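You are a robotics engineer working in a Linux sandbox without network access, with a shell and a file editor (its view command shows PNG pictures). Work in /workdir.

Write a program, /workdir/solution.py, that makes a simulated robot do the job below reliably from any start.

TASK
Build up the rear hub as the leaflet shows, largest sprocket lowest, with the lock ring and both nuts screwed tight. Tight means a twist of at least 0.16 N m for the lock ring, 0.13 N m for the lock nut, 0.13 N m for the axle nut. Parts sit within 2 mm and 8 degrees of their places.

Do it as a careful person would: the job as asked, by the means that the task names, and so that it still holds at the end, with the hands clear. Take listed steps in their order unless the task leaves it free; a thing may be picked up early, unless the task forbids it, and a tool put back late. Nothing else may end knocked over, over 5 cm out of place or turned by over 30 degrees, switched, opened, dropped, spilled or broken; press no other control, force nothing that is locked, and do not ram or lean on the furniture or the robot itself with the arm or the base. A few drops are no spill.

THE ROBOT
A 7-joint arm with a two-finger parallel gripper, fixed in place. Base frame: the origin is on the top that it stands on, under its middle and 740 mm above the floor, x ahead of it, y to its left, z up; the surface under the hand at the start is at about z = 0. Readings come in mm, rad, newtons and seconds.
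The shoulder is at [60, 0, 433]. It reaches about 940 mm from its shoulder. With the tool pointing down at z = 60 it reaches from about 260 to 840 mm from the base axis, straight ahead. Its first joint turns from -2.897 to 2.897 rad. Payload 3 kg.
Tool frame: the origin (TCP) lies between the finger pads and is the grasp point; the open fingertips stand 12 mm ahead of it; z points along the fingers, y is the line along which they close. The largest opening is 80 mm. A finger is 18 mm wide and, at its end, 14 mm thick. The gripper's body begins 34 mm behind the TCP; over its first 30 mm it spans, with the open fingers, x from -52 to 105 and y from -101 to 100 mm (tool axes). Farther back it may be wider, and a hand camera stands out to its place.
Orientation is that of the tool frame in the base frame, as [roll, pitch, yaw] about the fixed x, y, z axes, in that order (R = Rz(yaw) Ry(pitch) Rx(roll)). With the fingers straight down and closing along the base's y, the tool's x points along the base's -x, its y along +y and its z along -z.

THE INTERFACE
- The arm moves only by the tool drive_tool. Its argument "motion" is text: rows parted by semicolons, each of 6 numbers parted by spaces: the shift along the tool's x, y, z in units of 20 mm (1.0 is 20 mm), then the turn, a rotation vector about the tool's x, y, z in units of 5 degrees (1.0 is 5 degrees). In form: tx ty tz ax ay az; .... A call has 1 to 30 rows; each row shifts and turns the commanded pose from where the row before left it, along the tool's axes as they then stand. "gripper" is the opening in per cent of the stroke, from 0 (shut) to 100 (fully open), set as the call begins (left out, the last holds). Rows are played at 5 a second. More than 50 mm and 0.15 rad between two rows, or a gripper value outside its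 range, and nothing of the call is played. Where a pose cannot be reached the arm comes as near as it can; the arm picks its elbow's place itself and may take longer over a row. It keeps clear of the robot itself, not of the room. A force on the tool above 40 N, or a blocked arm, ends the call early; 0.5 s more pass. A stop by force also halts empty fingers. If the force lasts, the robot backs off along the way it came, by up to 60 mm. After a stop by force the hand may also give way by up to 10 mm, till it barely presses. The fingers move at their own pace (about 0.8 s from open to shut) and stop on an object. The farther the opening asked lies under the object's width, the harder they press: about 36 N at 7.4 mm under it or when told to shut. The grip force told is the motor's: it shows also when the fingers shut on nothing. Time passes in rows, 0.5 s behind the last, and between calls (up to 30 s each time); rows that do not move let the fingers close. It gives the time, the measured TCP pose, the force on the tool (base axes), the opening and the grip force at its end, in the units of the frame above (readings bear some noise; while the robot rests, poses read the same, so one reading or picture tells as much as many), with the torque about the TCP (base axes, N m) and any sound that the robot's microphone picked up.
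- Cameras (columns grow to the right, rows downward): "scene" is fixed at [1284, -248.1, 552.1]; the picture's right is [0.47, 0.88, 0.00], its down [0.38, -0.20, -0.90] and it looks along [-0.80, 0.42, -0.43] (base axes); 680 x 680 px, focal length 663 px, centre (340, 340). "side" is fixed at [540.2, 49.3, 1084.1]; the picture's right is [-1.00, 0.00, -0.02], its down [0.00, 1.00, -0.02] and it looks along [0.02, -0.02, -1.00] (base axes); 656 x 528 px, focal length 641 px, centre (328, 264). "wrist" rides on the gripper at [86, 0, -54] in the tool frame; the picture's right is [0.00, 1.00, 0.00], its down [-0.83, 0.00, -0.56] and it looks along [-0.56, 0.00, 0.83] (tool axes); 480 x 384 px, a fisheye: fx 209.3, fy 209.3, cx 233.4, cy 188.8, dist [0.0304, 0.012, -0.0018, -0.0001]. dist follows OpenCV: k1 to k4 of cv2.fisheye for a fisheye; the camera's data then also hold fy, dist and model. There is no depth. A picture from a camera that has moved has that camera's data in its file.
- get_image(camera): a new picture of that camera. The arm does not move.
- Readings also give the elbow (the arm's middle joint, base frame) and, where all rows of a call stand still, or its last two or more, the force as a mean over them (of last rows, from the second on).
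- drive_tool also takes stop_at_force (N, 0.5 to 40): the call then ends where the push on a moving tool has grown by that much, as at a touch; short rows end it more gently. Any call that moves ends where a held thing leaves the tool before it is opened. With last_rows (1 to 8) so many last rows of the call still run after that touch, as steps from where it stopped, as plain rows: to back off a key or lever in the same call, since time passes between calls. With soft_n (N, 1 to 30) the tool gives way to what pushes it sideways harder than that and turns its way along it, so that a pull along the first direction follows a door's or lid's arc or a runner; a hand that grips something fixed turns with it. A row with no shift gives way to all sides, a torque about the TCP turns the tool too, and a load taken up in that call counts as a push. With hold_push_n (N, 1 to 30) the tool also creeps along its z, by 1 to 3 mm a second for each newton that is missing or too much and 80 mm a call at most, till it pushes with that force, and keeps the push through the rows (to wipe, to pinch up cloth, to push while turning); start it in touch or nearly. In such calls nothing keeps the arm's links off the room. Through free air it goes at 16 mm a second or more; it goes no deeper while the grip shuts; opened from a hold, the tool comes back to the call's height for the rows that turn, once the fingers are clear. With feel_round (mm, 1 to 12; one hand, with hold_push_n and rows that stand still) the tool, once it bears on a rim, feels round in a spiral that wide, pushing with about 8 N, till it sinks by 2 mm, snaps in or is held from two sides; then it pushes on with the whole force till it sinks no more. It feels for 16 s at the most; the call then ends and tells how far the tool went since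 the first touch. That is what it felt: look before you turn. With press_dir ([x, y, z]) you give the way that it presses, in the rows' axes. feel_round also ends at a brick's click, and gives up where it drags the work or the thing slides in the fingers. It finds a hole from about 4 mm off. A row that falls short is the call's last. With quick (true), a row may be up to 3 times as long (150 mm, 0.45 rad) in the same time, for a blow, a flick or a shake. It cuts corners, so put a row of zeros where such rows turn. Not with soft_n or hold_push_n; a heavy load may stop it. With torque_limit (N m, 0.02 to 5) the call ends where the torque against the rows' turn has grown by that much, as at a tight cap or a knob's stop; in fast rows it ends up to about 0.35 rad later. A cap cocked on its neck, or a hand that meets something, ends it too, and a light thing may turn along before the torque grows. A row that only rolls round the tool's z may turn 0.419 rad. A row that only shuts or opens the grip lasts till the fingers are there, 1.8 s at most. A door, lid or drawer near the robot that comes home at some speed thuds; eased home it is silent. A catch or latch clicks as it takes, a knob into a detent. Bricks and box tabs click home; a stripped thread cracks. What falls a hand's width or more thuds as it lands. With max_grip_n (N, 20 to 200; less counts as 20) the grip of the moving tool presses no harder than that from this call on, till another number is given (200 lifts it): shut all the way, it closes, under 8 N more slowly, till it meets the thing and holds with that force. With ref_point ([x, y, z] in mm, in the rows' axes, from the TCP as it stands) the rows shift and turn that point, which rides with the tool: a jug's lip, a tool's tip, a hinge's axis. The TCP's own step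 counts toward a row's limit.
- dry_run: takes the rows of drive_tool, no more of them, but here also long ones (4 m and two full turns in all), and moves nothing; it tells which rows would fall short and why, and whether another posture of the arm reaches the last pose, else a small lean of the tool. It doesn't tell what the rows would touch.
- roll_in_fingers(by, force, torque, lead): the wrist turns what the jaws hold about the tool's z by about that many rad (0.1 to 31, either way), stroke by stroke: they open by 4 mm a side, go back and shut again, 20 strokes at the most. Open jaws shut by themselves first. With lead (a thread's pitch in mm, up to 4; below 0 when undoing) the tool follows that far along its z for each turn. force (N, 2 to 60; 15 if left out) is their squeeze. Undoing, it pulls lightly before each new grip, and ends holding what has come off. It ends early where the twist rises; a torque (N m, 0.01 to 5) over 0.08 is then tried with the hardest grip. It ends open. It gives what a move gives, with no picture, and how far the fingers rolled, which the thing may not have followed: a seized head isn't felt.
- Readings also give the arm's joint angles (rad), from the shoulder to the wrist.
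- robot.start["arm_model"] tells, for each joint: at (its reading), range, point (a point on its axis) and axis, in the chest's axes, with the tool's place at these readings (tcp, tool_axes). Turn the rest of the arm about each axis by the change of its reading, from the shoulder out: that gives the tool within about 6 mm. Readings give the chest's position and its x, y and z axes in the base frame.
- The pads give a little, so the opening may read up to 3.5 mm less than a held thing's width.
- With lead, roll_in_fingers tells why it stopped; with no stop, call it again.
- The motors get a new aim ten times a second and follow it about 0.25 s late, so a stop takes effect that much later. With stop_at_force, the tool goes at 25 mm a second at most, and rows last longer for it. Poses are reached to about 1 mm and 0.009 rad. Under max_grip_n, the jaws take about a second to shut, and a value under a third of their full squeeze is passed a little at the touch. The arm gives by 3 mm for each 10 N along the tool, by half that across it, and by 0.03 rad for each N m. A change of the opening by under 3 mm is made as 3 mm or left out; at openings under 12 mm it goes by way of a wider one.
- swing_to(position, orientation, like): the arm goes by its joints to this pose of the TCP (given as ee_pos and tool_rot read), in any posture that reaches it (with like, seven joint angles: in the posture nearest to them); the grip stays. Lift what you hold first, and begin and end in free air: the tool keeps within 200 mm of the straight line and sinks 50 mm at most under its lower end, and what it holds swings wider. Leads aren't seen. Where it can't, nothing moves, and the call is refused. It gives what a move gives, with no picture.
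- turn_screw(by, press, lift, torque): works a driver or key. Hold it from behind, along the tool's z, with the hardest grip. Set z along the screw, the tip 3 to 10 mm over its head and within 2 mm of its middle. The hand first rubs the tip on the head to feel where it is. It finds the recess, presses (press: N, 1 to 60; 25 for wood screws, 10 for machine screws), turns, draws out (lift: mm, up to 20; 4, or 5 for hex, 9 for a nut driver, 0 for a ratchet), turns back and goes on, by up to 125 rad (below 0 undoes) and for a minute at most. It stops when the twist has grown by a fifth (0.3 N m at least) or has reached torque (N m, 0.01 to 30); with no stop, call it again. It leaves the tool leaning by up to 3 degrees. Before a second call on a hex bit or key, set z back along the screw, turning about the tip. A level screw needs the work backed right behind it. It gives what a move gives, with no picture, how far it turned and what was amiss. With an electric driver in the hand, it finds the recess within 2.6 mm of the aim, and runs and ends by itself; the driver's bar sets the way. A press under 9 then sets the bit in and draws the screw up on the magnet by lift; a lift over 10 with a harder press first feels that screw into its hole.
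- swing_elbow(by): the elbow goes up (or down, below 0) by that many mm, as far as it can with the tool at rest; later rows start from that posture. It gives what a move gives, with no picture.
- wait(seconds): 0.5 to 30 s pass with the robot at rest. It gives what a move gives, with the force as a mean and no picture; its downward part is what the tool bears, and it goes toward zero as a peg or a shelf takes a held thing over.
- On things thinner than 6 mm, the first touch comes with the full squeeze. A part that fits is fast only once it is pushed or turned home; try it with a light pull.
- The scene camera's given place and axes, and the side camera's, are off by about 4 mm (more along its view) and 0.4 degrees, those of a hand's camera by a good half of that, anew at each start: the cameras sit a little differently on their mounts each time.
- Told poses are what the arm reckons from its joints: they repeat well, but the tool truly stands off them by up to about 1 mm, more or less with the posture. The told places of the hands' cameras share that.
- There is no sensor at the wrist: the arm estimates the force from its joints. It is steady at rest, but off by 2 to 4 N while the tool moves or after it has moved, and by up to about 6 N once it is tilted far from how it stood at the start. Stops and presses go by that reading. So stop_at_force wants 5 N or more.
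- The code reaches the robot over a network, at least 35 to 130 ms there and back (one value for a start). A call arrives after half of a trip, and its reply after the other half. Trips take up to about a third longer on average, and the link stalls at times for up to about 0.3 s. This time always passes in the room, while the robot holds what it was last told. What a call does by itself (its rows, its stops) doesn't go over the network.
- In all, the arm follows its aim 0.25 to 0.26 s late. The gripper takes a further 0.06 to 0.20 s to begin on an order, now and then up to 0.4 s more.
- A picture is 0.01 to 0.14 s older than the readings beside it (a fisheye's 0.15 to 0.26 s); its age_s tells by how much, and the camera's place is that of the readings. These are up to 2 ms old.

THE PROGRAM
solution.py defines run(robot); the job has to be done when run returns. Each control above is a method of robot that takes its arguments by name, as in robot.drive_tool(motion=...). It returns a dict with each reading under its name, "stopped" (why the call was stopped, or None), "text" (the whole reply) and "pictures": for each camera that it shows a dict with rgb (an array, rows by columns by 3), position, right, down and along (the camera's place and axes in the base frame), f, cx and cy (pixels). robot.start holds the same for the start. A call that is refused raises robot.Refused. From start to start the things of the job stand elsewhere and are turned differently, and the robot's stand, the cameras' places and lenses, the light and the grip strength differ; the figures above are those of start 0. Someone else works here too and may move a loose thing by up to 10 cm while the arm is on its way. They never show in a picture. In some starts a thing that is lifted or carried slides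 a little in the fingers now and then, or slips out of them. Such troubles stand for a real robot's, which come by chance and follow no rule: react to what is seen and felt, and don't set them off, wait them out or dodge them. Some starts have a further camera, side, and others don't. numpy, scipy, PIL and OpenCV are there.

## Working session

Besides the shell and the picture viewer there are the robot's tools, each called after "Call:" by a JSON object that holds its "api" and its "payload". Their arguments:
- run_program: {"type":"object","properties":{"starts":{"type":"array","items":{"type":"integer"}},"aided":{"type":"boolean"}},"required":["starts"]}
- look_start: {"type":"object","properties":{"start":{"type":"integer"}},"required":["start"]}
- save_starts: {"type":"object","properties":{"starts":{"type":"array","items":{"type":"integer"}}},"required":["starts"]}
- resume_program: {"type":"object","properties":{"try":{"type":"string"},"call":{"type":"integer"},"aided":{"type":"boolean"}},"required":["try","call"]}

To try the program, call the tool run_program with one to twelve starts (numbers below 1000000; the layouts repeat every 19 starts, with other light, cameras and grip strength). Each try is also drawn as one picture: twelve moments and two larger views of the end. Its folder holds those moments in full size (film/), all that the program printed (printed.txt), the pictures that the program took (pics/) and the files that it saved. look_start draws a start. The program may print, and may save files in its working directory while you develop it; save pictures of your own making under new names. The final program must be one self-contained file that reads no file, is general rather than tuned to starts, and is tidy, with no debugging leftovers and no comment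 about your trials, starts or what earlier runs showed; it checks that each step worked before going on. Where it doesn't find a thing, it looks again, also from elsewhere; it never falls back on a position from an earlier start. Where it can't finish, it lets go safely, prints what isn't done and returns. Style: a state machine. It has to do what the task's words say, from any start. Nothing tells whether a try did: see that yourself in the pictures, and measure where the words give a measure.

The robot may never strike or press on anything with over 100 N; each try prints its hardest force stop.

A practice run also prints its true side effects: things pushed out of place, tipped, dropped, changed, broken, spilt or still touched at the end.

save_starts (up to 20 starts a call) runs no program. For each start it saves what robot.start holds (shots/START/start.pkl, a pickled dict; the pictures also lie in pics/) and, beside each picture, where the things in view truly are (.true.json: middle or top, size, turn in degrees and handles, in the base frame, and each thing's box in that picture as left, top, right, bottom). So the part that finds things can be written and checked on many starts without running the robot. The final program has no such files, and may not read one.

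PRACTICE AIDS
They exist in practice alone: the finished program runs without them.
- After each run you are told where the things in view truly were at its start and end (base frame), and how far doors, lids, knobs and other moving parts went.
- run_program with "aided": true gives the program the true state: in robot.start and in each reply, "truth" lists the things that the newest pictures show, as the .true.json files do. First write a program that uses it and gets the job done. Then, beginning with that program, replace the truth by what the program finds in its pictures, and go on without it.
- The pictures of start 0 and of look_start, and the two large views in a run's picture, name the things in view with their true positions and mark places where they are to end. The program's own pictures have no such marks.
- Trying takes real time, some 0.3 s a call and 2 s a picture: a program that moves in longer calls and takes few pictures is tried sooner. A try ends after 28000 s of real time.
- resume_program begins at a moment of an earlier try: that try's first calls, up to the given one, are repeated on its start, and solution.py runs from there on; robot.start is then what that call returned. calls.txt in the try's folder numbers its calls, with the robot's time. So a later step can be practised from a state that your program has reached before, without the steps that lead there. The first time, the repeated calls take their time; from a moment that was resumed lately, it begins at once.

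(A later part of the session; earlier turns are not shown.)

Call:
{"api": "run_program", "payload": {"starts": [38,41,45,53,43,47,40,50,54,56,48,44], "aided": true}}

```text
start 38: the program ran to its end; ended at 1179 s after 513 calls; force stops 0; side effects: none; picture: runs/018_start38/film.png
truly, at the start (base frame, mm): spoke guard middle [345.0, 170.0, 71.0], turned 0.0 degrees; twenty-eight tooth sprocket middle [315.0, 120.0, 67.0], turned 0.0 degrees; sprocket spacer middle [630.0, 153.0, 27.0], turned 0.0 degrees; twenty-four tooth sprocket middle [380.0, 73.0, 59.0], turned 0.0 degrees; sprocket spacer middle [705.0, 153.0, 27.0], turned 0.0 degrees; twenty-one tooth sprocket middle [295.0, 33.0, 53.0], turned 0.0 degrees; sprocket spacer middle [780.0, 153.0, 27.0], turned 0.0 degrees; eighteen tooth sprocket middle [390.0, -3.0, 47.0], turned 0.0 degrees; sprocket spacer middle [630.0, 78.0, 27.0], turned 0.0 degrees; sixteen tooth sprocket middle [295.0, -35.0, 43.0], turned 0.0 degrees; sprocket spacer middle [705.0, 78.0, 27.0], turned 0.0 degrees; fourteen tooth sprocket middle [390.0, -70.0, 39.0], turned 0.0 degrees; sprocket spacer middle [780.0, 78.0, 27.0], turned 0.0 degrees; twelve tooth sprocket middle [305.0, -85.0, 35.0], turned 0.0 degrees; dust seal middle [678.0, -110.0, 11.0], turned -9.0 degrees; axle sleeve middle [723.0, -114.0, 10.0], turned 45.0 degrees
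truly, at the end (base frame, mm): spoke guard middle [345.0, 170.0, 71.0], turned 0.0 degrees; twenty-eight tooth sprocket middle [315.0, 120.0, 67.0], turned 0.0 degrees; sprocket spacer middle [630.0, 153.0, 27.0], turned 0.0 degrees; twenty-four tooth sprocket middle [380.0, 73.0, 59.0], turned 0.0 degrees; sprocket spacer middle [705.0, 153.0, 27.0], turned 0.0 degrees; twenty-one tooth sprocket middle [295.0, 33.0, 53.0], turned 0.0 degrees; sprocket spacer middle [780.0, 153.0, 27.0], turned 0.0 degrees; eighteen tooth sprocket middle [390.0, -3.0, 47.0], turned 0.0 degrees; sprocket spacer middle [630.0, 78.0, 27.0], turned 0.0 degrees; sixteen tooth sprocket middle [295.0, -35.0, 43.0], turned 0.0 degrees; sprocket spacer middle [705.0, 78.0, 27.0], turned 0.0 degrees; fourteen tooth sprocket middle [390.0, -70.0, 39.0], turned 0.0 degrees; sprocket spacer middle [780.0, 78.0, 27.0], turned 0.0 degrees; twelve tooth sprocket middle [305.0, -85.0, 35.0], turned 0.0 degrees; dust seal middle [520.0, 75.0, 173.0], turned 79.0 degrees; axle sleeve middle [520.0, 74.0, 182.0], turned 138.0 degrees
RuntimeError: limit
stack 3 real 1827

start 41: the program ran to its end; ended at 948 s after 307 calls; force stops 0; side effects: none; picture: runs/018_start41/film.png
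truly, at the start (base frame, mm): spoke guard middle [345.0, 170.0, 71.0], turned 0.0 degrees; twenty-eight tooth sprocket middle [315.0, 120.0, 67.0], turned 0.0 degrees; sprocket spacer middle [630.0, 153.0, 27.0], turned 0.0 degrees; twenty-four tooth sprocket middle [380.0, 73.0, 59.0], turned 0.0 degrees; sprocket spacer middle [705.0, 153.0, 27.0], turned 0.0 degrees; twenty-one tooth sprocket middle [295.0, 33.0, 53.0], turned 0.0 degrees; sprocket spacer middle [780.0, 153.0, 27.0], turned 0.0 degrees; eighteen tooth sprocket middle [390.0, -3.0, 47.0], turned 0.0 degrees; sprocket spacer middle [630.0, 78.0, 27.0], turned 0.0 degrees; sixteen tooth sprocket middle [295.0, -35.0, 43.0], turned 0.0 degrees; sprocket spacer middle [705.0, 78.0, 27.0], turned 0.0 degrees; fourteen tooth sprocket middle [390.0, -70.0, 39.0], turned 0.0 degrees; sprocket spacer middle [780.0, 78.0, 27.0], turned 0.0 degrees; twelve tooth sprocket middle [305.0, -85.0, 35.0], turned 0.0 degrees; dust seal middle [674.0, -119.0, 4.0], turned -174.0 degrees; axle sleeve middle [527.0, -88.0, 15.0], turned -154.0 degrees
truly, at the end (base frame, mm): spoke guard middle [345.0, 170.0, 71.0], turned 0.0 degrees; twenty-eight tooth sprocket middle [315.0, 120.0, 67.0], turned 0.0 degrees; sprocket spacer middle [630.0, 153.0, 27.0], turned 0.0 degrees; twenty-four tooth sprocket middle [380.0, 73.0, 59.0], turned 0.0 degrees; sprocket spacer middle [705.0, 153.0, 27.0], turned 0.0 degrees; twenty-one tooth sprocket middle [295.0, 33.0, 53.0], turned 0.0 degrees; sprocket spacer middle [780.0, 153.0, 27.0], turned 0.0 degrees; eighteen tooth sprocket middle [390.0, -3.0, 47.0], turned 0.0 degrees; sprocket spacer middle [630.0, 78.0, 27.0], turned 0.0 degrees; sixteen tooth sprocket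 middle [295.0, -35.0, 43.0], turned 0.0 degrees; sprocket spacer middle [705.0, 78.0, 27.0], turned 0.0 degrees; fourteen tooth sprocket middle [390.0, -70.0, 39.0], turned 0.0 degrees; sprocket spacer middle [780.0, 78.0, 27.0], turned 0.0 degrees; twelve tooth sprocket middle [305.0, -85.0, 35.0], turned 0.0 degrees; dust seal middle [520.0, 74.0, 173.0], turned -84.0 degrees; axle sleeve middle [520.0, 75.0, 182.0], turned -66.0 degrees
The hub is built up.
stack 6 real 1625

start 45: the program ran to its end; ended at 1043 s after 356 calls; force stops 0; side effects: none; picture: runs/018_start45/film.png
truly, at the start (base frame, mm): spoke guard middle [378.0, -619.0, 71.0], turned 135.0 degrees; twenty-eight tooth sprocket middle [435.0, -605.0, 67.0], turned 135.0 degrees; sprocket spacer middle [189.0, -405.0, 27.0], turned 135.0 degrees; twenty-four tooth sprocket middle [422.0, -525.0, 59.0], turned 135.0 degrees; sprocket spacer middle [136.0, -352.0, 27.0], turned 135.0 degrees; twenty-one tooth sprocket middle [511.0, -557.0, 53.0], turned 135.0 degrees; sprocket spacer middle [83.0, -299.0, 27.0], turned 135.0 degrees; eighteen tooth sprocket middle [469.0, -465.0, 47.0], turned 135.0 degrees; sprocket spacer middle [242.0, -352.0, 27.0], turned 135.0 degrees; sixteen tooth sprocket middle [559.0, -509.0, 43.0], turned 135.0 degrees; sprocket spacer middle [189.0, -299.0, 27.0], turned 135.0 degrees; fourteen tooth sprocket middle [516.0, -417.0, 39.0], turned 135.0 degrees; sprocket spacer middle [136.0, -246.0, 27.0], turned 135.0 degrees; twelve tooth sprocket middle [587.0, -467.0, 35.0], turned 135.0 degrees; dust seal middle [70.0, -213.0, 4.0], turned -148.0 degrees; axle sleeve middle [476.0, -363.0, 15.0], turned 23.0 degrees
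truly, at the end (base frame, mm): spoke guard middle [378.0, -619.0, 71.0], turned 135.0 degrees; twenty-eight tooth sprocket middle [435.0, -605.0, 67.0], turned 135.0 degrees; sprocket spacer middle [189.0, -405.0, 27.0], turned 135.0 degrees; twenty-four tooth sprocket middle [422.0, -525.0, 59.0], turned 135.0 degrees; sprocket spacer middle [136.0, -352.0, 27.0], turned 135.0 degrees; twenty-one tooth sprocket middle [510.0, -557.0, 53.0], turned 135.0 degrees; sprocket spacer middle [83.0, -299.0, 27.0], turned 135.0 degrees; eighteen tooth sprocket middle [469.0, -465.0, 47.0], turned 135.0 degrees; sprocket spacer middle [242.0, -352.0, 27.0], turned 135.0 degrees; sixteen tooth sprocket middle [558.0, -509.0, 43.0], turned 135.0 degrees; sprocket spacer middle [189.0, -299.0, 27.0], turned 135.0 degrees; fourteen tooth sprocket middle [516.0, -417.0, 39.0], turned 135.0 degrees; sprocket spacer middle [136.0, -246.0, 27.0], turned 135.0 degrees; twelve tooth sprocket middle [587.0, -467.0, 35.0], turned 135.0 degrees; dust seal middle [321.0, -428.0, 173.0], turned 138.0 degrees; axle sleeve middle [322.0, -428.0, 182.0], turned -51.0 degrees
The hub is built up.
stack 6 real 1796

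start 53: the program ran to its end; ended at 1005 s after 410 calls; force stops 0; side effects: none; picture: runs/018_start53/film.png
truly, at the start (base frame, mm): spoke guard middle [345.0, 170.0, 71.0], turned 0.0 degrees; twenty-eight tooth sprocket middle [315.0, 120.0, 67.0], turned 0.0 degrees; sprocket spacer middle [630.0, 153.0, 27.0], turned 0.0 degrees; twenty-four tooth sprocket middle [380.0, 73.0, 59.0], turned 0.0 degrees; sprocket spacer middle [705.0, 153.0, 27.0], turned 0.0 degrees; twenty-one tooth sprocket middle [295.0, 33.0, 53.0], turned 0.0 degrees; sprocket spacer middle [780.0, 153.0, 27.0], turned 0.0 degrees; eighteen tooth sprocket middle [390.0, -3.0, 47.0], turned 0.0 degrees; sprocket spacer middle [630.0, 78.0, 27.0], turned 0.0 degrees; sixteen tooth sprocket middle [295.0, -35.0, 43.0], turned 0.0 degrees; sprocket spacer middle [705.0, 78.0, 27.0], turned 0.0 degrees; fourteen tooth sprocket middle [390.0, -70.0, 39.0], turned 0.0 degrees; sprocket spacer middle [780.0, 78.0, 27.0], turned 0.0 degrees; twelve tooth sprocket middle [305.0, -85.0, 35.0], turned 0.0 degrees; dust seal middle [863.0, 189.0, 4.0], turned 3.0 degrees; axle sleeve middle [697.0, 48.0, 15.0], turned -121.0 degrees
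truly, at the end (base frame, mm): spoke guard middle [345.0, 170.0, 71.0], turned 0.0 degrees; twenty-eight tooth sprocket middle [315.0, 120.0, 67.0], turned 0.0 degrees; sprocket spacer middle [630.0, 153.0, 27.0], turned 0.0 degrees; twenty-four tooth sprocket middle [380.0, 73.0, 59.0], turned 0.0 degrees; sprocket spacer middle [705.0, 153.0, 27.0], turned 0.0 degrees; twenty-one tooth sprocket middle [295.0, 33.0, 53.0], turned 0.0 degrees; sprocket spacer middle [780.0, 153.0, 27.0], turned 0.0 degrees; eighteen tooth sprocket middle [390.0, -3.0, 47.0], turned 0.0 degrees; sprocket spacer middle [630.0, 78.0, 27.0], turned 0.0 degrees; sixteen tooth sprocket middle [295.0, -35.0, 43.0], turned 0.0 degrees; sprocket spacer middle [705.0, 78.0, 27.0], turned 0.0 degrees; fourteen tooth sprocket middle [390.0, -70.0, 39.0], turned 0.0 degrees; sprocket spacer middle [780.0, 78.0, 27.0], turned 0.0 degrees; twelve tooth sprocket middle [305.0, -85.0, 35.0], turned 0.0 degrees; dust seal middle [863.0, 189.0, 4.0], turned 3.0 degrees; axle sleeve middle [697.0, 48.0, 15.0], turned -121.0 degrees
RuntimeError: limit
stack 1 real 1574

start 43: the program ran to its end; ended at 912 s after 294 calls; force stops 0; side effects: none; picture: runs/018_start43/film.png
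truly, at the start (base frame, mm): spoke guard middle [343.0, -654.0, 71.0], turned 135.0 degrees; twenty-eight tooth sprocket middle [400.0, -640.0, 67.0], turned 135.0 degrees; sprocket spacer middle [154.0, -440.0, 27.0], turned 135.0 degrees; twenty-four tooth sprocket middle [387.0, -561.0, 59.0], turned 135.0 degrees; sprocket spacer middle [101.0, -387.0, 27.0], turned 135.0 degrees; twenty-one tooth sprocket middle [475.0, -592.0, 53.0], turned 135.0 degrees; sprocket spacer middle [48.0, -334.0, 27.0], turned 135.0 degrees; eighteen tooth sprocket middle [434.0, -500.0, 47.0], turned 135.0 degrees; sprocket spacer middle [207.0, -387.0, 27.0], turned 135.0 degrees; sixteen tooth sprocket middle [523.0, -544.0, 43.0], turned 135.0 degrees; sprocket spacer middle [154.0, -334.0, 27.0], turned 135.0 degrees; fourteen tooth sprocket middle [481.0, -452.0, 39.0], turned 135.0 degrees; sprocket spacer middle [101.0, -281.0, 27.0], turned 135.0 degrees; twelve tooth sprocket middle [552.0, -502.0, 35.0], turned 135.0 degrees; dust seal middle [209.0, -279.0, 13.0], turned 135.0 degrees; axle sleeve middle [429.0, -336.0, 6.0], turned -129.0 degrees
truly, at the end (base frame, mm): spoke guard middle [343.0, -654.0, 71.0], turned 135.0 degrees; twenty-eight tooth sprocket middle [400.0, -640.0, 67.0], turned 135.0 degrees; sprocket spacer middle [153.0, -440.0, 27.0], turned 135.0 degrees; twenty-four tooth sprocket middle [387.0, -560.0, 59.0], turned 135.0 degrees; sprocket spacer middle [100.0, -387.0, 27.0], turned 135.0 degrees; twenty-one tooth sprocket middle [475.0, -592.0, 53.0], turned 135.0 degrees; sprocket spacer middle [47.0, -334.0, 27.0], turned 135.0 degrees; eighteen tooth sprocket middle [433.0, -500.0, 47.0], turned 135.0 degrees; sprocket spacer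 middle [206.0, -387.0, 27.0], turned 135.0 degrees; sixteen tooth sprocket middle [523.0, -544.0, 43.0], turned 135.0 degrees; sprocket spacer middle [153.0, -334.0, 27.0], turned 135.0 degrees; fourteen tooth sprocket middle [481.0, -452.0, 39.0], turned 135.0 degrees; sprocket spacer middle [100.0, -281.0, 27.0], turned 135.0 degrees; twelve tooth sprocket middle [551.0, -501.0, 35.0], turned 135.0 degrees; dust seal middle [286.0, -463.0, 173.0], turned 67.0 degrees; axle sleeve middle [287.0, -463.0, 182.0], turned -19.0 degrees
The hub is built up.
stack 6 real 1734

start 47: the program ran to its end; ended at 926 s after 287 calls; force stops 0; side effects: none; picture: runs/018_start47/film.png
truly, at the start (base frame, mm): spoke guard middle [345.0, 170.0, 71.0], turned 0.0 degrees; twenty-eight tooth sprocket middle [315.0, 120.0, 67.0], turned 0.0 degrees; sprocket spacer middle [630.0, 153.0, 27.0], turned 0.0 degrees; twenty-four tooth sprocket middle [380.0, 73.0, 59.0], turned 0.0 degrees; sprocket spacer middle [705.0, 153.0, 27.0], turned 0.0 degrees; twenty-one tooth sprocket middle [295.0, 33.0, 53.0], turned 0.0 degrees; sprocket spacer middle [780.0, 153.0, 27.0], turned 0.0 degrees; eighteen tooth sprocket middle [390.0, -3.0, 47.0], turned 0.0 degrees; sprocket spacer middle [630.0, 78.0, 27.0], turned 0.0 degrees; sixteen tooth sprocket middle [295.0, -35.0, 43.0], turned 0.0 degrees; sprocket spacer middle [705.0, 78.0, 27.0], turned 0.0 degrees; fourteen tooth sprocket middle [390.0, -70.0, 39.0], turned 0.0 degrees; sprocket spacer middle [780.0, 78.0, 27.0], turned 0.0 degrees; twelve tooth sprocket middle [305.0, -85.0, 35.0], turned 0.0 degrees; dust seal middle [550.0, -112.0, 10.0], turned -27.0 degrees; axle sleeve middle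 [798.0, -103.0, 15.0], turned 88.0 degrees
truly, at the end (base frame, mm): spoke guard middle [345.0, 170.0, 71.0], turned 0.0 degrees; twenty-eight tooth sprocket middle [315.0, 120.0, 67.0], turned 0.0 degrees; sprocket spacer middle [630.0, 153.0, 27.0], turned 0.0 degrees; twenty-four tooth sprocket middle [380.0, 73.0, 59.0], turned 0.0 degrees; sprocket spacer middle [705.0, 153.0, 27.0], turned 0.0 degrees; twenty-one tooth sprocket middle [295.0, 33.0, 53.0], turned 0.0 degrees; sprocket spacer middle [780.0, 153.0, 27.0], turned 0.0 degrees; eighteen tooth sprocket middle [390.0, -3.0, 47.0], turned 0.0 degrees; sprocket spacer middle [630.0, 78.0, 27.0], turned 0.0 degrees; sixteen tooth sprocket middle [295.0, -35.0, 43.0], turned 0.0 degrees; sprocket spacer middle [705.0, 78.0, 27.0], turned 0.0 degrees; fourteen tooth sprocket middle [390.0, -70.0, 39.0], turned 0.0 degrees; sprocket spacer middle [780.0, 78.0, 27.0], turned 0.0 degrees; twelve tooth sprocket middle [305.0, -85.0, 35.0], turned 0.0 degrees; dust seal middle [520.0, 74.0, 173.0], turned -122.0 degrees; axle sleeve middle [520.0, 75.0, 182.0], turned 175.0 degrees
The hub is built up.
stack 6 real 1627

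start 40: the program ran to its end; ended at 913 s after 293 calls; force stops 0; side effects: none; picture: runs/018_start40/film.png
truly, at the start (base frame, mm): spoke guard middle [345.0, 170.0, 71.0], turned 0.0 degrees; twenty-eight tooth sprocket middle [315.0, 120.0, 67.0], turned 0.0 degrees; sprocket spacer middle [630.0, 153.0, 27.0], turned 0.0 degrees; twenty-four tooth sprocket middle [380.0, 73.0, 59.0], turned 0.0 degrees; sprocket spacer middle [705.0, 153.0, 27.0], turned 0.0 degrees; twenty-one tooth sprocket middle [295.0, 33.0, 53.0], turned 0.0 degrees; sprocket spacer middle [780.0, 153.0, 27.0], turned 0.0 degrees; eighteen tooth sprocket middle [390.0, -3.0, 47.0], turned 0.0 degrees; sprocket spacer middle [630.0, 78.0, 27.0], turned 0.0 degrees; sixteen tooth sprocket middle [295.0, -35.0, 43.0], turned 0.0 degrees; sprocket spacer middle [705.0, 78.0, 27.0], turned 0.0 degrees; fourteen tooth sprocket middle [390.0, -70.0, 39.0], turned 0.0 degrees; sprocket spacer middle [780.0, 78.0, 27.0], turned 0.0 degrees; twelve tooth sprocket middle [305.0, -85.0, 35.0], turned 0.0 degrees; dust seal middle [750.0, -115.0, 9.0], turned 169.0 degrees; axle sleeve middle [748.0, 95.0, 15.0], turned -16.0 degrees
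truly, at the end (base frame, mm): spoke guard middle [345.0, 170.0, 71.0], turned 0.0 degrees; twenty-eight tooth sprocket middle [315.0, 120.0, 67.0], turned 0.0 degrees; sprocket spacer middle [630.0, 153.0, 27.0], turned 0.0 degrees; twenty-four tooth sprocket middle [380.0, 73.0, 59.0], turned 0.0 degrees; sprocket spacer middle [705.0, 153.0, 27.0], turned 0.0 degrees; twenty-one tooth sprocket middle [295.0, 33.0, 53.0], turned 0.0 degrees; sprocket spacer middle [780.0, 153.0, 27.0], turned 0.0 degrees; eighteen tooth sprocket middle [390.0, -3.0, 47.0], turned 0.0 degrees; sprocket spacer middle [630.0, 78.0, 27.0], turned 0.0 degrees; sixteen tooth sprocket middle [295.0, -35.0, 43.0], turned 0.0 degrees; sprocket spacer middle [705.0, 78.0, 27.0], turned 0.0 degrees; fourteen tooth sprocket middle [390.0, -70.0, 39.0], turned 0.0 degrees; sprocket spacer middle [780.0, 78.0, 27.0], turned 0.0 degrees; twelve tooth sprocket middle [305.0, -85.0, 35.0], turned 0.0 degrees; dust seal middle [520.0, 74.0, 173.0], turned -101.0 degrees; axle sleeve middle [520.0, 75.0, 182.0], turned -105.0 degrees
The hub is built up.
stack 6 real 1643

start 50: the program ran to its end; ended at 479 s after 250 calls; force stops 0; side effects: hub sleeve is still touched; picture: runs/018_start50/film.png
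truly, at the start (base frame, mm): spoke guard middle [705.0, -120.0, 71.0], turned -180.0 degrees; twenty-eight tooth sprocket middle [735.0, -70.0, 67.0], turned -180.0 degrees; sprocket spacer middle [420.0, -103.0, 27.0], turned -180.0 degrees; twenty-four tooth sprocket middle [670.0, -23.0, 59.0], turned -180.0 degrees; sprocket spacer middle [345.0, -103.0, 27.0], turned -180.0 degrees; twenty-one tooth sprocket middle [755.0, 17.0, 53.0], turned -180.0 degrees; sprocket spacer middle [270.0, -103.0, 27.0], turned -180.0 degrees; eighteen tooth sprocket middle [660.0, 53.0, 47.0], turned -180.0 degrees; sprocket spacer middle [420.0, -28.0, 27.0], turned -180.0 degrees; sixteen tooth sprocket middle [755.0, 85.0, 43.0], turned 180.0 degrees; sprocket spacer middle [345.0, -28.0, 27.0], turned -180.0 degrees; fourteen tooth sprocket middle [660.0, 120.0, 39.0], turned -180.0 degrees; sprocket spacer middle [270.0, -28.0, 27.0], turned -180.0 degrees; twelve tooth sprocket middle [745.0, 135.0, 35.0], turned -180.0 degrees; dust seal middle [441.0, 70.0, 13.0], turned 169.0 degrees; axle sleeve middle [191.0, 113.0, 6.0], turned 63.0 degrees
truly, at the end (base frame, mm): spoke guard middle [705.0, -120.0, 71.0], turned 180.0 degrees; twenty-eight tooth sprocket middle [735.0, -70.0, 67.0], turned 180.0 degrees; sprocket spacer middle [420.0, -103.0, 27.0], turned 180.0 degrees; twenty-four tooth sprocket middle [670.0, -23.0, 59.0], turned 180.0 degrees; sprocket spacer middle [345.0, -103.0, 27.0], turned 180.0 degrees; twenty-one tooth sprocket middle [755.0, 17.0, 53.0], turned 180.0 degrees; sprocket spacer middle [270.0, -103.0, 27.0], turned 180.0 degrees; eighteen tooth sprocket middle [660.0, 53.0, 47.0], turned 180.0 degrees; sprocket spacer middle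 [420.0, -28.0, 27.0], turned 180.0 degrees; sixteen tooth sprocket middle [755.0, 85.0, 43.0], turned 180.0 degrees; sprocket spacer middle [345.0, -28.0, 27.0], turned 180.0 degrees; fourteen tooth sprocket middle [660.0, 120.0, 39.0], turned 180.0 degrees; sprocket spacer middle [270.0, -28.0, 27.0], turned 180.0 degrees; twelve tooth sprocket middle [745.0, 135.0, 35.0], turned 180.0 degrees; dust seal middle [530.0, -25.0, 173.0], turned -101.0 degrees; axle sleeve middle [579.0, 361.0, 710.0], turned 113.0 degrees
Not done (the arm finds no way to its goal): axle sleeve, lock nut
stack 2 real 1065

start 54: the program ran to its end; ended at 955 s after 305 calls; force stops 0; side effects: none; picture: runs/018_start54/film.png
truly, at the start (base frame, mm): spoke guard middle [343.0, -654.0, 71.0], turned 135.0 degrees; twenty-eight tooth sprocket middle [400.0, -640.0, 67.0], turned 135.0 degrees; sprocket spacer middle [154.0, -440.0, 27.0], turned 135.0 degrees; twenty-four tooth sprocket middle [387.0, -561.0, 59.0], turned 135.0 degrees; sprocket spacer middle [101.0, -387.0, 27.0], turned 135.0 degrees; twenty-one tooth sprocket middle [475.0, -592.0, 53.0], turned 135.0 degrees; sprocket spacer middle [48.0, -334.0, 27.0], turned 135.0 degrees; eighteen tooth sprocket middle [434.0, -500.0, 47.0], turned 135.0 degrees; sprocket spacer middle [207.0, -387.0, 27.0], turned 135.0 degrees; sixteen tooth sprocket middle [523.0, -544.0, 43.0], turned 135.0 degrees; sprocket spacer middle [154.0, -334.0, 27.0], turned 135.0 degrees; fourteen tooth sprocket middle [481.0, -452.0, 39.0], turned 135.0 degrees; sprocket spacer middle [101.0, -281.0, 27.0], turned 135.0 degrees; twelve tooth sprocket middle [552.0, -502.0, 35.0], turned 135.0 degrees; dust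 seal middle [416.0, -330.0, 10.0], turned 146.0 degrees; axle sleeve middle [45.0, -237.0, 6.0], turned -46.0 degrees
truly, at the end (base frame, mm): spoke guard middle [343.0, -654.0, 71.0], turned 135.0 degrees; twenty-eight tooth sprocket middle [400.0, -640.0, 67.0], turned 135.0 degrees; sprocket spacer middle [153.0, -440.0, 27.0], turned 135.0 degrees; twenty-four tooth sprocket middle [387.0, -561.0, 59.0], turned 135.0 degrees; sprocket spacer middle [100.0, -387.0, 27.0], turned 135.0 degrees; twenty-one tooth sprocket middle [475.0, -592.0, 53.0], turned 135.0 degrees; sprocket spacer middle [47.0, -334.0, 27.0], turned 135.0 degrees; eighteen tooth sprocket middle [433.0, -500.0, 47.0], turned 135.0 degrees; sprocket spacer middle [206.0, -387.0, 27.0], turned 135.0 degrees; sixteen tooth sprocket middle [523.0, -544.0, 43.0], turned 135.0 degrees; sprocket spacer middle [153.0, -334.0, 27.0], turned 135.0 degrees; fourteen tooth sprocket middle [481.0, -452.0, 39.0], turned 135.0 degrees; sprocket spacer middle [100.0, -281.0, 27.0], turned 135.0 degrees; twelve tooth sprocket middle [552.0, -502.0, 35.0], turned 135.0 degrees; dust seal middle [286.0, -463.0, 173.0], turned 80.0 degrees; axle sleeve middle [286.0, -463.0, 182.0], turned -156.0 degrees
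The hub is built up.
stack 6 real 1659

start 56: the program ran to its end; ended at 862 s after 255 calls; force stops 0; side effects: none; picture: runs/018_start56/film.png
truly, at the start (base frame, mm): spoke guard middle [345.0, 170.0, 71.0], turned 0.0 degrees; twenty-eight tooth sprocket middle [315.0, 120.0, 67.0], turned 0.0 degrees; sprocket spacer middle [630.0, 153.0, 27.0], turned 0.0 degrees; twenty-four tooth sprocket middle [380.0, 73.0, 59.0], turned 0.0 degrees; sprocket spacer middle [705.0, 153.0, 27.0], turned 0.0 degrees; twenty-one tooth sprocket middle [295.0, 33.0, 53.0], turned 0.0 degrees; sprocket spacer middle [780.0, 153.0, 27.0], turned 0.0 degrees; eighteen tooth sprocket middle [390.0, -3.0, 47.0], turned 0.0 degrees; sprocket spacer middle [630.0, 78.0, 27.0], turned 0.0 degrees; sixteen tooth sprocket middle [295.0, -35.0, 43.0], turned 0.0 degrees; sprocket spacer middle [705.0, 78.0, 27.0], turned 0.0 degrees; fourteen tooth sprocket middle [390.0, -70.0, 39.0], turned 0.0 degrees; sprocket spacer middle [780.0, 78.0, 27.0], turned 0.0 degrees; twelve tooth sprocket middle [305.0, -85.0, 35.0], turned 0.0 degrees; dust seal middle [524.0, -91.0, 13.0], turned -106.0 degrees; axle sleeve middle [809.0, 114.0, 15.0], turned -22.0 degrees
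truly, at the end (base frame, mm): spoke guard middle [345.0, 170.0, 71.0], turned 0.0 degrees; twenty-eight tooth sprocket middle [315.0, 120.0, 67.0], turned 0.0 degrees; sprocket spacer middle [630.0, 153.0, 27.0], turned 0.0 degrees; twenty-four tooth sprocket middle [380.0, 73.0, 59.0], turned 0.0 degrees; sprocket spacer middle [705.0, 153.0, 27.0], turned 0.0 degrees; twenty-one tooth sprocket middle [295.0, 33.0, 53.0], turned 0.0 degrees; sprocket spacer middle [780.0, 153.0, 27.0], turned 0.0 degrees; eighteen tooth sprocket middle [390.0, -3.0, 47.0], turned 0.0 degrees; sprocket spacer middle [630.0, 78.0, 27.0], turned 0.0 degrees; sixteen tooth sprocket middle [295.0, -35.0, 43.0], turned 0.0 degrees; sprocket spacer middle [705.0, 78.0, 27.0], turned 0.0 degrees; fourteen tooth sprocket middle [390.0, -70.0, 39.0], turned 0.0 degrees; sprocket spacer middle [780.0, 78.0, 27.0], turned 0.0 degrees; twelve tooth sprocket middle [305.0, -85.0, 35.0], turned 0.0 degrees; dust seal middle [520.0, 74.0, 173.0], turned 165.0 degrees; axle sleeve middle [520.0, 74.0, 182.0], turned 71.0 degrees
The hub is built up.
stack 6 real 1578

start 48: the program ran to its end; ended at 860 s after 260 calls; force stops 0; side effects: none; picture: runs/018_start48/film.png
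truly, at the start (base frame, mm): spoke guard middle [654.0, 343.0, 71.0], turned -135.0 degrees; twenty-eight tooth sprocket middle [640.0, 399.0, 67.0], turned -135.0 degrees; sprocket spacer middle [441.0, 153.0, 27.0], turned -135.0 degrees; twenty-four tooth sprocket middle [561.0, 387.0, 59.0], turned -135.0 degrees; sprocket spacer middle [388.0, 100.0, 27.0], turned -135.0 degrees; twenty-one tooth sprocket middle [593.0, 475.0, 53.0], turned -135.0 degrees; sprocket spacer middle [334.0, 47.0, 27.0], turned -135.0 degrees; eighteen tooth sprocket middle [500.0, 433.0, 47.0], turned -135.0 degrees; sprocket spacer middle [388.0, 206.0, 27.0], turned -135.0 degrees; sixteen tooth sprocket middle [545.0, 523.0, 43.0], turned -135.0 degrees; sprocket spacer middle [334.0, 153.0, 27.0], turned -135.0 degrees; fourteen tooth sprocket middle [453.0, 481.0, 39.0], turned -135.0 degrees; sprocket spacer middle [281.0, 100.0, 27.0], turned -135.0 degrees; twelve tooth sprocket middle [502.0, 551.0, 35.0], turned -135.0 degrees; dust seal middle [302.0, 211.0, 13.0], turned -54.0 degrees; axle sleeve middle [267.0, 310.0, 15.0], turned -134.0 degrees
truly, at the end (base frame, mm): spoke guard middle [654.0, 343.0, 71.0], turned -135.0 degrees; twenty-eight tooth sprocket middle [640.0, 399.0, 67.0], turned -135.0 degrees; sprocket spacer middle [441.0, 153.0, 27.0], turned -135.0 degrees; twenty-four tooth sprocket middle [561.0, 386.0, 59.0], turned -135.0 degrees; sprocket spacer middle [388.0, 100.0, 27.0], turned -135.0 degrees; twenty-one tooth sprocket middle [593.0, 475.0, 53.0], turned -135.0 degrees; sprocket spacer middle [335.0, 47.0, 27.0], turned -135.0 degrees; eighteen tooth sprocket middle [500.0, 433.0, 47.0], turned -135.0 degrees; sprocket spacer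 middle [388.0, 206.0, 27.0], turned -135.0 degrees; sixteen tooth sprocket middle [545.0, 523.0, 43.0], turned -135.0 degrees; sprocket spacer middle [335.0, 153.0, 27.0], turned -135.0 degrees; fourteen tooth sprocket middle [453.0, 481.0, 39.0], turned -135.0 degrees; sprocket spacer middle [281.0, 100.0, 27.0], turned -135.0 degrees; twelve tooth sprocket middle [502.0, 551.0, 35.0], turned -135.0 degrees; dust seal middle [463.0, 286.0, 173.0], turned 23.0 degrees; axle sleeve middle [463.0, 286.0, 182.0], turned 121.0 degrees
The hub is built up.
stack 6 real 1527

start 44: the program ran to its end; ended at 987 s after 420 calls; force stops 0; side effects: none; picture: runs/018_start44/film.png
truly, at the start (base frame, mm): spoke guard middle [655.0, -220.0, 71.0], turned -180.0 degrees; twenty-eight tooth sprocket middle [685.0, -170.0, 67.0], turned -180.0 degrees; sprocket spacer middle [370.0, -203.0, 27.0], turned -180.0 degrees; twenty-four tooth sprocket middle [620.0, -123.0, 59.0], turned -180.0 degrees; sprocket spacer middle [295.0, -203.0, 27.0], turned -180.0 degrees; twenty-one tooth sprocket middle [705.0, -83.0, 53.0], turned -180.0 degrees; sprocket spacer middle [220.0, -203.0, 27.0], turned -180.0 degrees; eighteen tooth sprocket middle [610.0, -47.0, 47.0], turned -180.0 degrees; sprocket spacer middle [370.0, -128.0, 27.0], turned -180.0 degrees; sixteen tooth sprocket middle [705.0, -15.0, 43.0], turned 180.0 degrees; sprocket spacer middle [295.0, -128.0, 27.0], turned -180.0 degrees; fourteen tooth sprocket middle [610.0, 20.0, 39.0], turned -180.0 degrees; sprocket spacer middle [220.0, -128.0, 27.0], turned -180.0 degrees; twelve tooth sprocket middle [695.0, 35.0, 35.0], turned -180.0 degrees; dust seal middle [403.0, 42.0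, 13.0], turned 92.0 degrees; axle sleeve middle [168.0, -230.0, 8.0], turned -92.0 degrees
truly, at the end (base frame, mm): spoke guard middle [655.0, -220.0, 71.0], turned 180.0 degrees; twenty-eight tooth sprocket middle [685.0, -170.0, 67.0], turned 180.0 degrees; sprocket spacer middle [370.0, -203.0, 27.0], turned 180.0 degrees; twenty-four tooth sprocket middle [620.0, -123.0, 59.0], turned 180.0 degrees; sprocket spacer middle [295.0, -203.0, 27.0], turned 180.0 degrees; twenty-one tooth sprocket middle [705.0, -83.0, 53.0], turned 180.0 degrees; sprocket spacer middle [220.0, -203.0, 27.0], turned 180.0 degrees; eighteen tooth sprocket middle [610.0, -47.0, 47.0], turned 180.0 degrees; sprocket spacer middle [370.0, -128.0, 27.0], turned 180.0 degrees; sixteen tooth sprocket middle [705.0, -15.0, 43.0], turned 180.0 degrees; sprocket spacer middle [295.0, -128.0, 27.0], turned 180.0 degrees; fourteen tooth sprocket middle [610.0, 20.0, 39.0], turned 180.0 degrees; sprocket spacer middle [220.0, -128.0, 27.0], turned 180.0 degrees; twelve tooth sprocket middle [695.0, 35.0, 35.0], turned 180.0 degrees; dust seal middle [479.0, -125.0, 173.0], turned 2.0 degrees; axle sleeve middle [168.0, -230.0, 8.0], turned -92.0 degrees
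Not done (the axle sleeve lies out of reach): axle sleeve, lock nut
stack 2 real 1466
```

```bash
cd /workdir; cat > dev/s1.sh <<'E'
#!/bin/bash
for r in runs/$1_*; do echo -n "${r#runs/}: "; awk '
/== slide_on/{printf "\n  %s %s:", $5,$6}
/ pushed /{s=$0; sub(/.*pushed [A-Za-z]* \[ */,"",s); sub(/\].*/,"",s); gsub(/ +/," ",s); printf " P[%s]",s}
/ felt /{s=$0; sub(/.*felt \[ */,"",s); sub(/\].*/,"",s); gsub(/ +/," ",s); printf " F[%s]",s}
/ rolled /{printf " r%.1f%s",$4,($5=="the"?"T":"")}
/on axle/{s=$0; gsub(/np.float64/,"",s); sub(/.*on axle \(+/,"",s); sub(/\[.*/,"",s); gsub(/[(),]/," ",s); split(s,a," "); printf " A(%.2f %.1f)",a[1],a[2]}
/== press_down_axle/{printf " PRESS"}
/TROUBLE/{s=$0; sub(/.*TROUBLE/,"",s); printf " !!%s;",substr(s,1,50)}
' $r/log.txt; echo; done
E
chmod +x dev/s1.sh; dev/s1.sh 018 | cut -c1-170; grep -h -o "db \[.*" runs/018_*/log.txt | tr -d '[]db' | awk '{for(i=1;i<=3;i++){v=$i<0?-$i:$i; s[i]+=v; if(v>m[i])m[i]=v}; n++} END{print n, s[1]/n,s[2]/n,s[3]/n, m[1],m[2],m[3]}'
```

```text
018_start38: 
  lock ring: P[0.35 -0.05 167.32] r15.0 r3.6T r0.0T A(0.82 164.4)
  dust seal: P[0.54 0.34 171.39] A(0.71 170.6)
  axle sleeve: A(449.60 0.0) P[0.08 -0.23 181.26] A(0.78 181.3) !! the lock nut lies out of reach ;
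018_start40: 
  lock ring: P[-0.19 -0.34 168.05] r15.0 r3.6T r0.0T A(0.84 164.4)
  dust seal: P[0.42 -0. 171.13] A(0.59 170.4)
  axle sleeve: A(410.20 0.0) P[-0.22 0.17 181.42] A(0.77 181.9)
  lock nut: P[-0. -0.06 197.4 ] r15.0 r15.0 r7.5T r0.0T A(0.54 190.9)
  washer real: P[0.45 0.06 196.43] A(0.68 197.0)
  axle nut: A(730.70 0.0) P[0.14 0.15 207.68] r15.0 r15.0 r7.6T r0.0T A(0.70 201.6)
018_start41: 
  lock ring: P[0.19 0.11 168.08] r15.0 r3.4T r0.0T A(0.81 164.3)
  dust seal: P[-0.19 -0.29 170.89] A(0.68 170.9)
  axle sleeve: A(413.90 0.0) P[-0.11 -0.03 181.32] A(0.70 181.5)
  lock nut: P[-0.02 0.58 196.76] r15.0 r15.0 r7.6T r0.6 r0.0T r0.0T A(0.59 190.8)
  washer real: P[-0.03 0.07 195.54] A(0.63 196.3)
  axle nut: A(758.80 0.0) P[0.19 -0.14 207.3 ] r15.0 r15.0 r7.8T r0.0T A(0.73 201.5)
018_start43: 
  lock ring: P[0.68 0.23 167.8 ] r15.0 r3.6T r0.0T A(0.81 164.4)
  dust seal: P[-0.7 0.16 170.88] A(0.61 170.9)
  axle sleeve: A(410.50 0.0) P[0.05 0.19 181.57] A(0.65 182.9)
  lock nut: P[0.24 0.07 197.26] r15.0 r15.0 r7.8T r0.0T A(0.58 190.8)
  washer real: P[-0.07 -0.12 196.39] A(0.75 196.7)
  axle nut: A(720.30 0.0) P[-0.22 0.09 207.17] r15.0 r15.0 r7.8T r0.0T A(0.63 201.5)
018_start44: 
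  lock ring: P[-0.3 0.04 167.96] r15.0 r3.5T r0.0T A(0.67 164.4)
  dust seal: P[0.09 -0.25 170.22] A(0.55 170.0) !! the axle sleeve lies out of reach ; !! the fingers have missed the axle sleeve ; !! the axle sleeve lies out of reach ;
018_start45: 
  lock ring: P[-0.08 0.44 167.77] r15.0 r3.6T r0.0T A(0.82 164.8)
  dust seal: P[-0.15 0.3 171.11] A(0.55 169.7)
  axle sleeve: A(401.00 0.0) P[-0.75 0.21 214.76] F[-0.1 -0.19 181.56] A(0.79 181.5)
  lock nut: P[0.01 -0.23 197.43] r15.0 r15.0 r7.6T r0.0T A(0.54 190.9)
  washer real: P[-0.42 0.06 197.32] A(0.63 196.4)
  axle nut: A(852.90 0.0) P[0.22 0.11 207.91] r15.0 r15.0 r7.6T r0.0T A(0.59 201.6)
018_start47: 
  lock ring: P[0.47 0.4 168.24] r15.0 r3.8T r0.0T A(0.77 164.3)
  dust seal: P[-0.49 0.02 170.59] A(0.61 169.8)
  axle sleeve: A(409.80 0.0) P[0.81 0.17 182.24] A(0.70 181.8)
  lock nut: P[0.36 -0. 197.11] r15.0 r15.0 r7.2 r0.6T r0.6 r0.4T r0.0T A(0.67 191.0)
  washer real: P[0.29 0.37 197.57] A(0.74 196.9)
  axle nut: A(746.60 0.0) P[0.41 -0.16 208.39] r15.0 r15.0 r7.7T r0.0T A(0.79 201.8)
018_start48: 
  lock ring: P[0.02 -0.36 168.29] r15.0 r3.7T r0.0T A(0.70 164.3)
  dust seal: P[-0.09 -0.51 170.69] A(0.46 170.0)
  axle sleeve: A(386.90 0.0) P[-0.27 -0.85 181.7 ] A(0.71 181.2)
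  lock nut: P[-0.27 -0.11 197.23] r15.0 r15.0 r7.7T r0.0T A(0.57 191.3)
  washer real: P[-0.56 -0.08 197.06] A(0.64 197.2)
  axle nut: A(675.10 0.0) P[-0.01 0.37 207.9 ] r15.0 r15.0 r7.9T r0.0T A(0.60 202.0)
018_start50: 
  lock ring: P[0.16 -0.19 168.31] r15.0 r3.8T r0.0T A(0.70 164.5)
  dust seal: P[-0.23 0.41 171.37] A(0.69 170.8) !! the arm finds no way to its goal ; !! the arm finds no way to its goal ; !! the arm finds no way to its goal ; !! the a
018_start53: 
  lock ring: P[0.22 0.31 167.59] r15.0 r3.7T r0.0T A(0.70 164.4) !! the dust seal lies out of reach ; !! the dust seal lies out of reach ; !! the dust seal lies out of re
018_start54: 
  lock ring: P[0.37 -0.04 168.21] r15.0 r3.6T r0.0T A(0.83 164.2)
  dust seal: P[0.09 0.19 170.09] A(0.55 170.1)
  axle sleeve: A(456.30 0.0) P[-0.39 -0.22 214.07] F[0.47 -0.58 181.27] A(0.73 180.8)
  lock nut: P[0.3 0.25 196.21] r15.0 r15.0 r8.3T r0.0T A(0.57 191.0)
  washer real: P[-0.26 0.03 196.87] A(0.81 196.9)
  axle nut: A(766.00 0.0) P[-0.13 0.19 207.58] r15.0 r15.0 r7.8T r0.0T A(0.64 201.3)
018_start56: 
  lock ring: P[0.22 0.44 168.27] r15.0 r3.6T r0.0T A(0.82 164.5)
  dust seal: P[0.37 -0.2 170.81] A(0.56 170.5)
  axle sleeve: A(372.40 0.0) P[0.18 -0.26 183.79] A(0.65 181.3)
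  lock nut: P[-0.35 -0.08 197.54] r15.0 r15.0 r7.8T r0.0T A(0.57 191.1)
  washer real: P[0.23 0.36 197.49] A(0.61 196.4)
  axle nut: A(683.30 0.0) P[-0.16 -0.37 207.88] r15.0 r15.0 r7.4T r0.0T A(0.60 201.5)
889 0.176625 0.169944 0.187357 0.97 0.83 0.69
```

```bash
cd /workdir; for r in 38 44 50 53; do echo "--- $r"; grep -v "settle\|pic \|== search\|next_part\|== fetch\|as much as was asked\|flat x\|other x" runs/018_start$r/log.txt | sed 's/  */ /g; s/\[ /[/g; s/err\[[^]]*\] //; s/ real .*cpu/ cpu/' > /tmp/l; n=$(grep -n TROUBLE /tmp/l | head -1 | cut -d: -f1); sed -n "$((n-4)),$((n+14))p" /tmp/l | cut -c1-220; done
```

```text
--- 38
 862.8 c380 shade 0.46 
 862.8 c380 FOUND lock nut 0.68 
 862.8 c380 == take_upright lock nut cpu 305 
 862.8 c380 == take_slanted lock nut cpu 305 
 862.8 c380 TROUBLE the lock nut lies out of reach 
 862.8 c380 == recover lock nut cpu 306 
 880.5 c388 FOUND axle sleeve 0.59 
 902.5 c397 shade 1.34 
 902.5 c397 FOUND axle nut 0.49 
 926.2 c405 == scan lock nut cpu 342 
 962.3 c425 spots [(0.9, 'grey', 97, -176), (0.6, 'grey', -134, -172), (0.52, 'grey', 240, -230), (0.47, 'grey', -242, 82), (0.31, 'grey', -269, 187), (0.31, 'grey', -247, -10), (0.3, 'grey', 143, 2), (0.3, 'grey', -249,
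 970.5 c431 shade 0.78 
 970.5 c431 FOUND axle nut 0.72 
1140.3 c490 == scan lock nut cpu 454 
1177.0 c511 spots [(0.89, 'grey', 97, -175), (0.59, 'grey', -134, -173), (0.28, 'grey', -342, 140), (0.27, 'gold', 279, 102), (0.26, 'grey', 89, 109), (0.26, 'grey', -319, -225), (0.25, 'black', 248, -14), (0.24, 'grey',
1177.0 c511 Traceback (most recent call last):
 File "solution.py", line 1912, in run
 try: j.run()
 ~~~~~^^
--- 44
 433.8 c166 spots [(0.87, 'grey', 228, -194), (0.8, 'grey', -211, -74), (0.7, 'grey', 311, 105), (0.36, 'black', 248, -9), (0.32, 'grey', -343, -143), (0.28, 'grey', -413, 59), (0.28, 'black', -205, -23), (0.28, 'gold', 
 444.3 c172 FOUND axle sleeve 0.57 
 444.3 c172 == take_upright axle sleeve cpu 148 
 444.3 c172 == take_slanted axle sleeve cpu 148 
 444.3 c172 TROUBLE the axle sleeve lies out of reach 
 444.3 c172 == recover axle sleeve cpu 149 
 531.6 c202 FOUND axle sleeve 0.45 
 531.6 c202 == take_upright axle sleeve cpu 200 
 531.6 c202 == take_slanted axle sleeve cpu 200 
 551.1 c208 axle sleeve x[-0.14 0.07 0.71 -0.22 -2.05 0. ] score 0.29 sup 41 #101
 557.8 c212 gripped 0.00 16.90 [-0.13 -0.04 9.63] 
 557.8 c212 TROUBLE the fingers have missed the axle sleeve 
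 557.8 c212 == recover axle sleeve cpu 202 
 575.3 c225 == scan axle sleeve cpu 215 
 609.0 c243 spots [(0.88, 'grey', 229, -193), (0.59, 'grey', -212, -75), (0.58, 'grey', 314, 111), (0.52, 'grey', -200, 7), (0.29, 'grey', -184, -155), (0.26, 'gold', 300, 103), (0.25, 'grey', -229, 123), (0.24, 'black',
 618.2 c249 FOUND axle sleeve 0.60 
 618.2 c249 == take_upright axle sleeve cpu 231 
 618.2 c249 == take_slanted axle sleeve cpu 231 
 618.2 c249 TROUBLE the axle sleeve lies out of reach 
--- 50
 383.5 c138 == take_slanted axle sleeve cpu 116 
 400.8 c148 axle sleeve x[-0.41 -0.46 -0.02 -0. 0. -0. ] score 0.64 sup 130 #53
 410.8 c154 gripped 15.70 41.00 [-0.26 0.31 11.91] 
 412.2 c155 == stand_up axle sleeve cpu 119 
 424.1 c168 TROUBLE the arm finds no way to its goal 
 424.1 c168 == recover axle sleeve cpu 120 
 425.2 c169 == onto_axle axle sleeve cpu 120 
 431.9 c179 TROUBLE the arm finds no way to its goal 
 431.9 c179 == recover axle sleeve cpu 121 
 432.9 c180 == onto_axle axle sleeve cpu 121 
 438.7 c190 TROUBLE the arm finds no way to its goal 
 438.7 c190 == recover axle sleeve cpu 122 
 439.7 c191 == onto_axle axle sleeve cpu 122 
 445.4 c201 TROUBLE the arm finds no way to its goal 
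 445.4 c201 == recover axle sleeve cpu 123 
 446.4 c202 == onto_axle axle sleeve cpu 123 
 452.1 c212 TROUBLE the arm finds no way to its goal 
 452.1 c212 == recover axle sleeve cpu 124 
 453.1 c213 == onto_axle axle sleeve cpu 124 
--- 53
 259.4 c89 on axle (np.float64(0.699724044391586), np.float64(164.43104478037048)) [0.7 0.65 0.64 0.22 0.22 0.15 0.12 0.1 0.11 0.11 0.12 0.12 0.09 0.1 0.07 0.07 0.09 0.09 0.08 0.09 0.1 0.1 ] 
 259.4 c89 == count_in lock ring cpu 69 
 259.4 c89 == take_upright dust seal cpu 69 
 259.4 c89 == take_slanted dust seal cpu 69 
 259.4 c89 TROUBLE the dust seal lies out of reach 
 259.4 c89 == recover dust seal cpu 70 
 336.0 c116 == scan dust seal cpu 126 
 373.6 c134 spots [(0.87, 'grey', 179, -23), (0.76, 'grey', 209, 32), (0.59, 'grey', -203, -79), (0.38, 'black', 336, 114), (0.36, 'black', 248, -6), (0.34, 'grey', -360, -228), (0.32, 'grey', -216, 60), (0.31, 'grey', 1
 380.8 c138 FOUND dust seal 0.73 
 380.8 c138 == take_upright dust seal cpu 145 
 380.8 c138 == take_slanted dust seal cpu 145 
 380.8 c138 TROUBLE the dust seal lies out of reach 
 380.8 c138 == recover dust seal cpu 146 
 473.1 c173 FOUND axle sleeve 0.50 
 499.4 c182 == scan dust seal cpu 208 
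 542.9 c208 spots [(0.83, 'grey', 176, -24), (0.73, 'grey', 209, 30), (0.68, 'grey', -202, -80), (0.63, 'grey', 343, 113), (0.49, 'black', 333, 116), (0.47, 'grey', 335, 116), (0.41, 'black', 177, -17), (0.36, 'grey', 40
 549.2 c212 FOUND axle sleeve 0.75 
 565.7 c216 FOUND dust seal 0.69 
 565.7 c216 == take_upright dust seal cpu 236 
```

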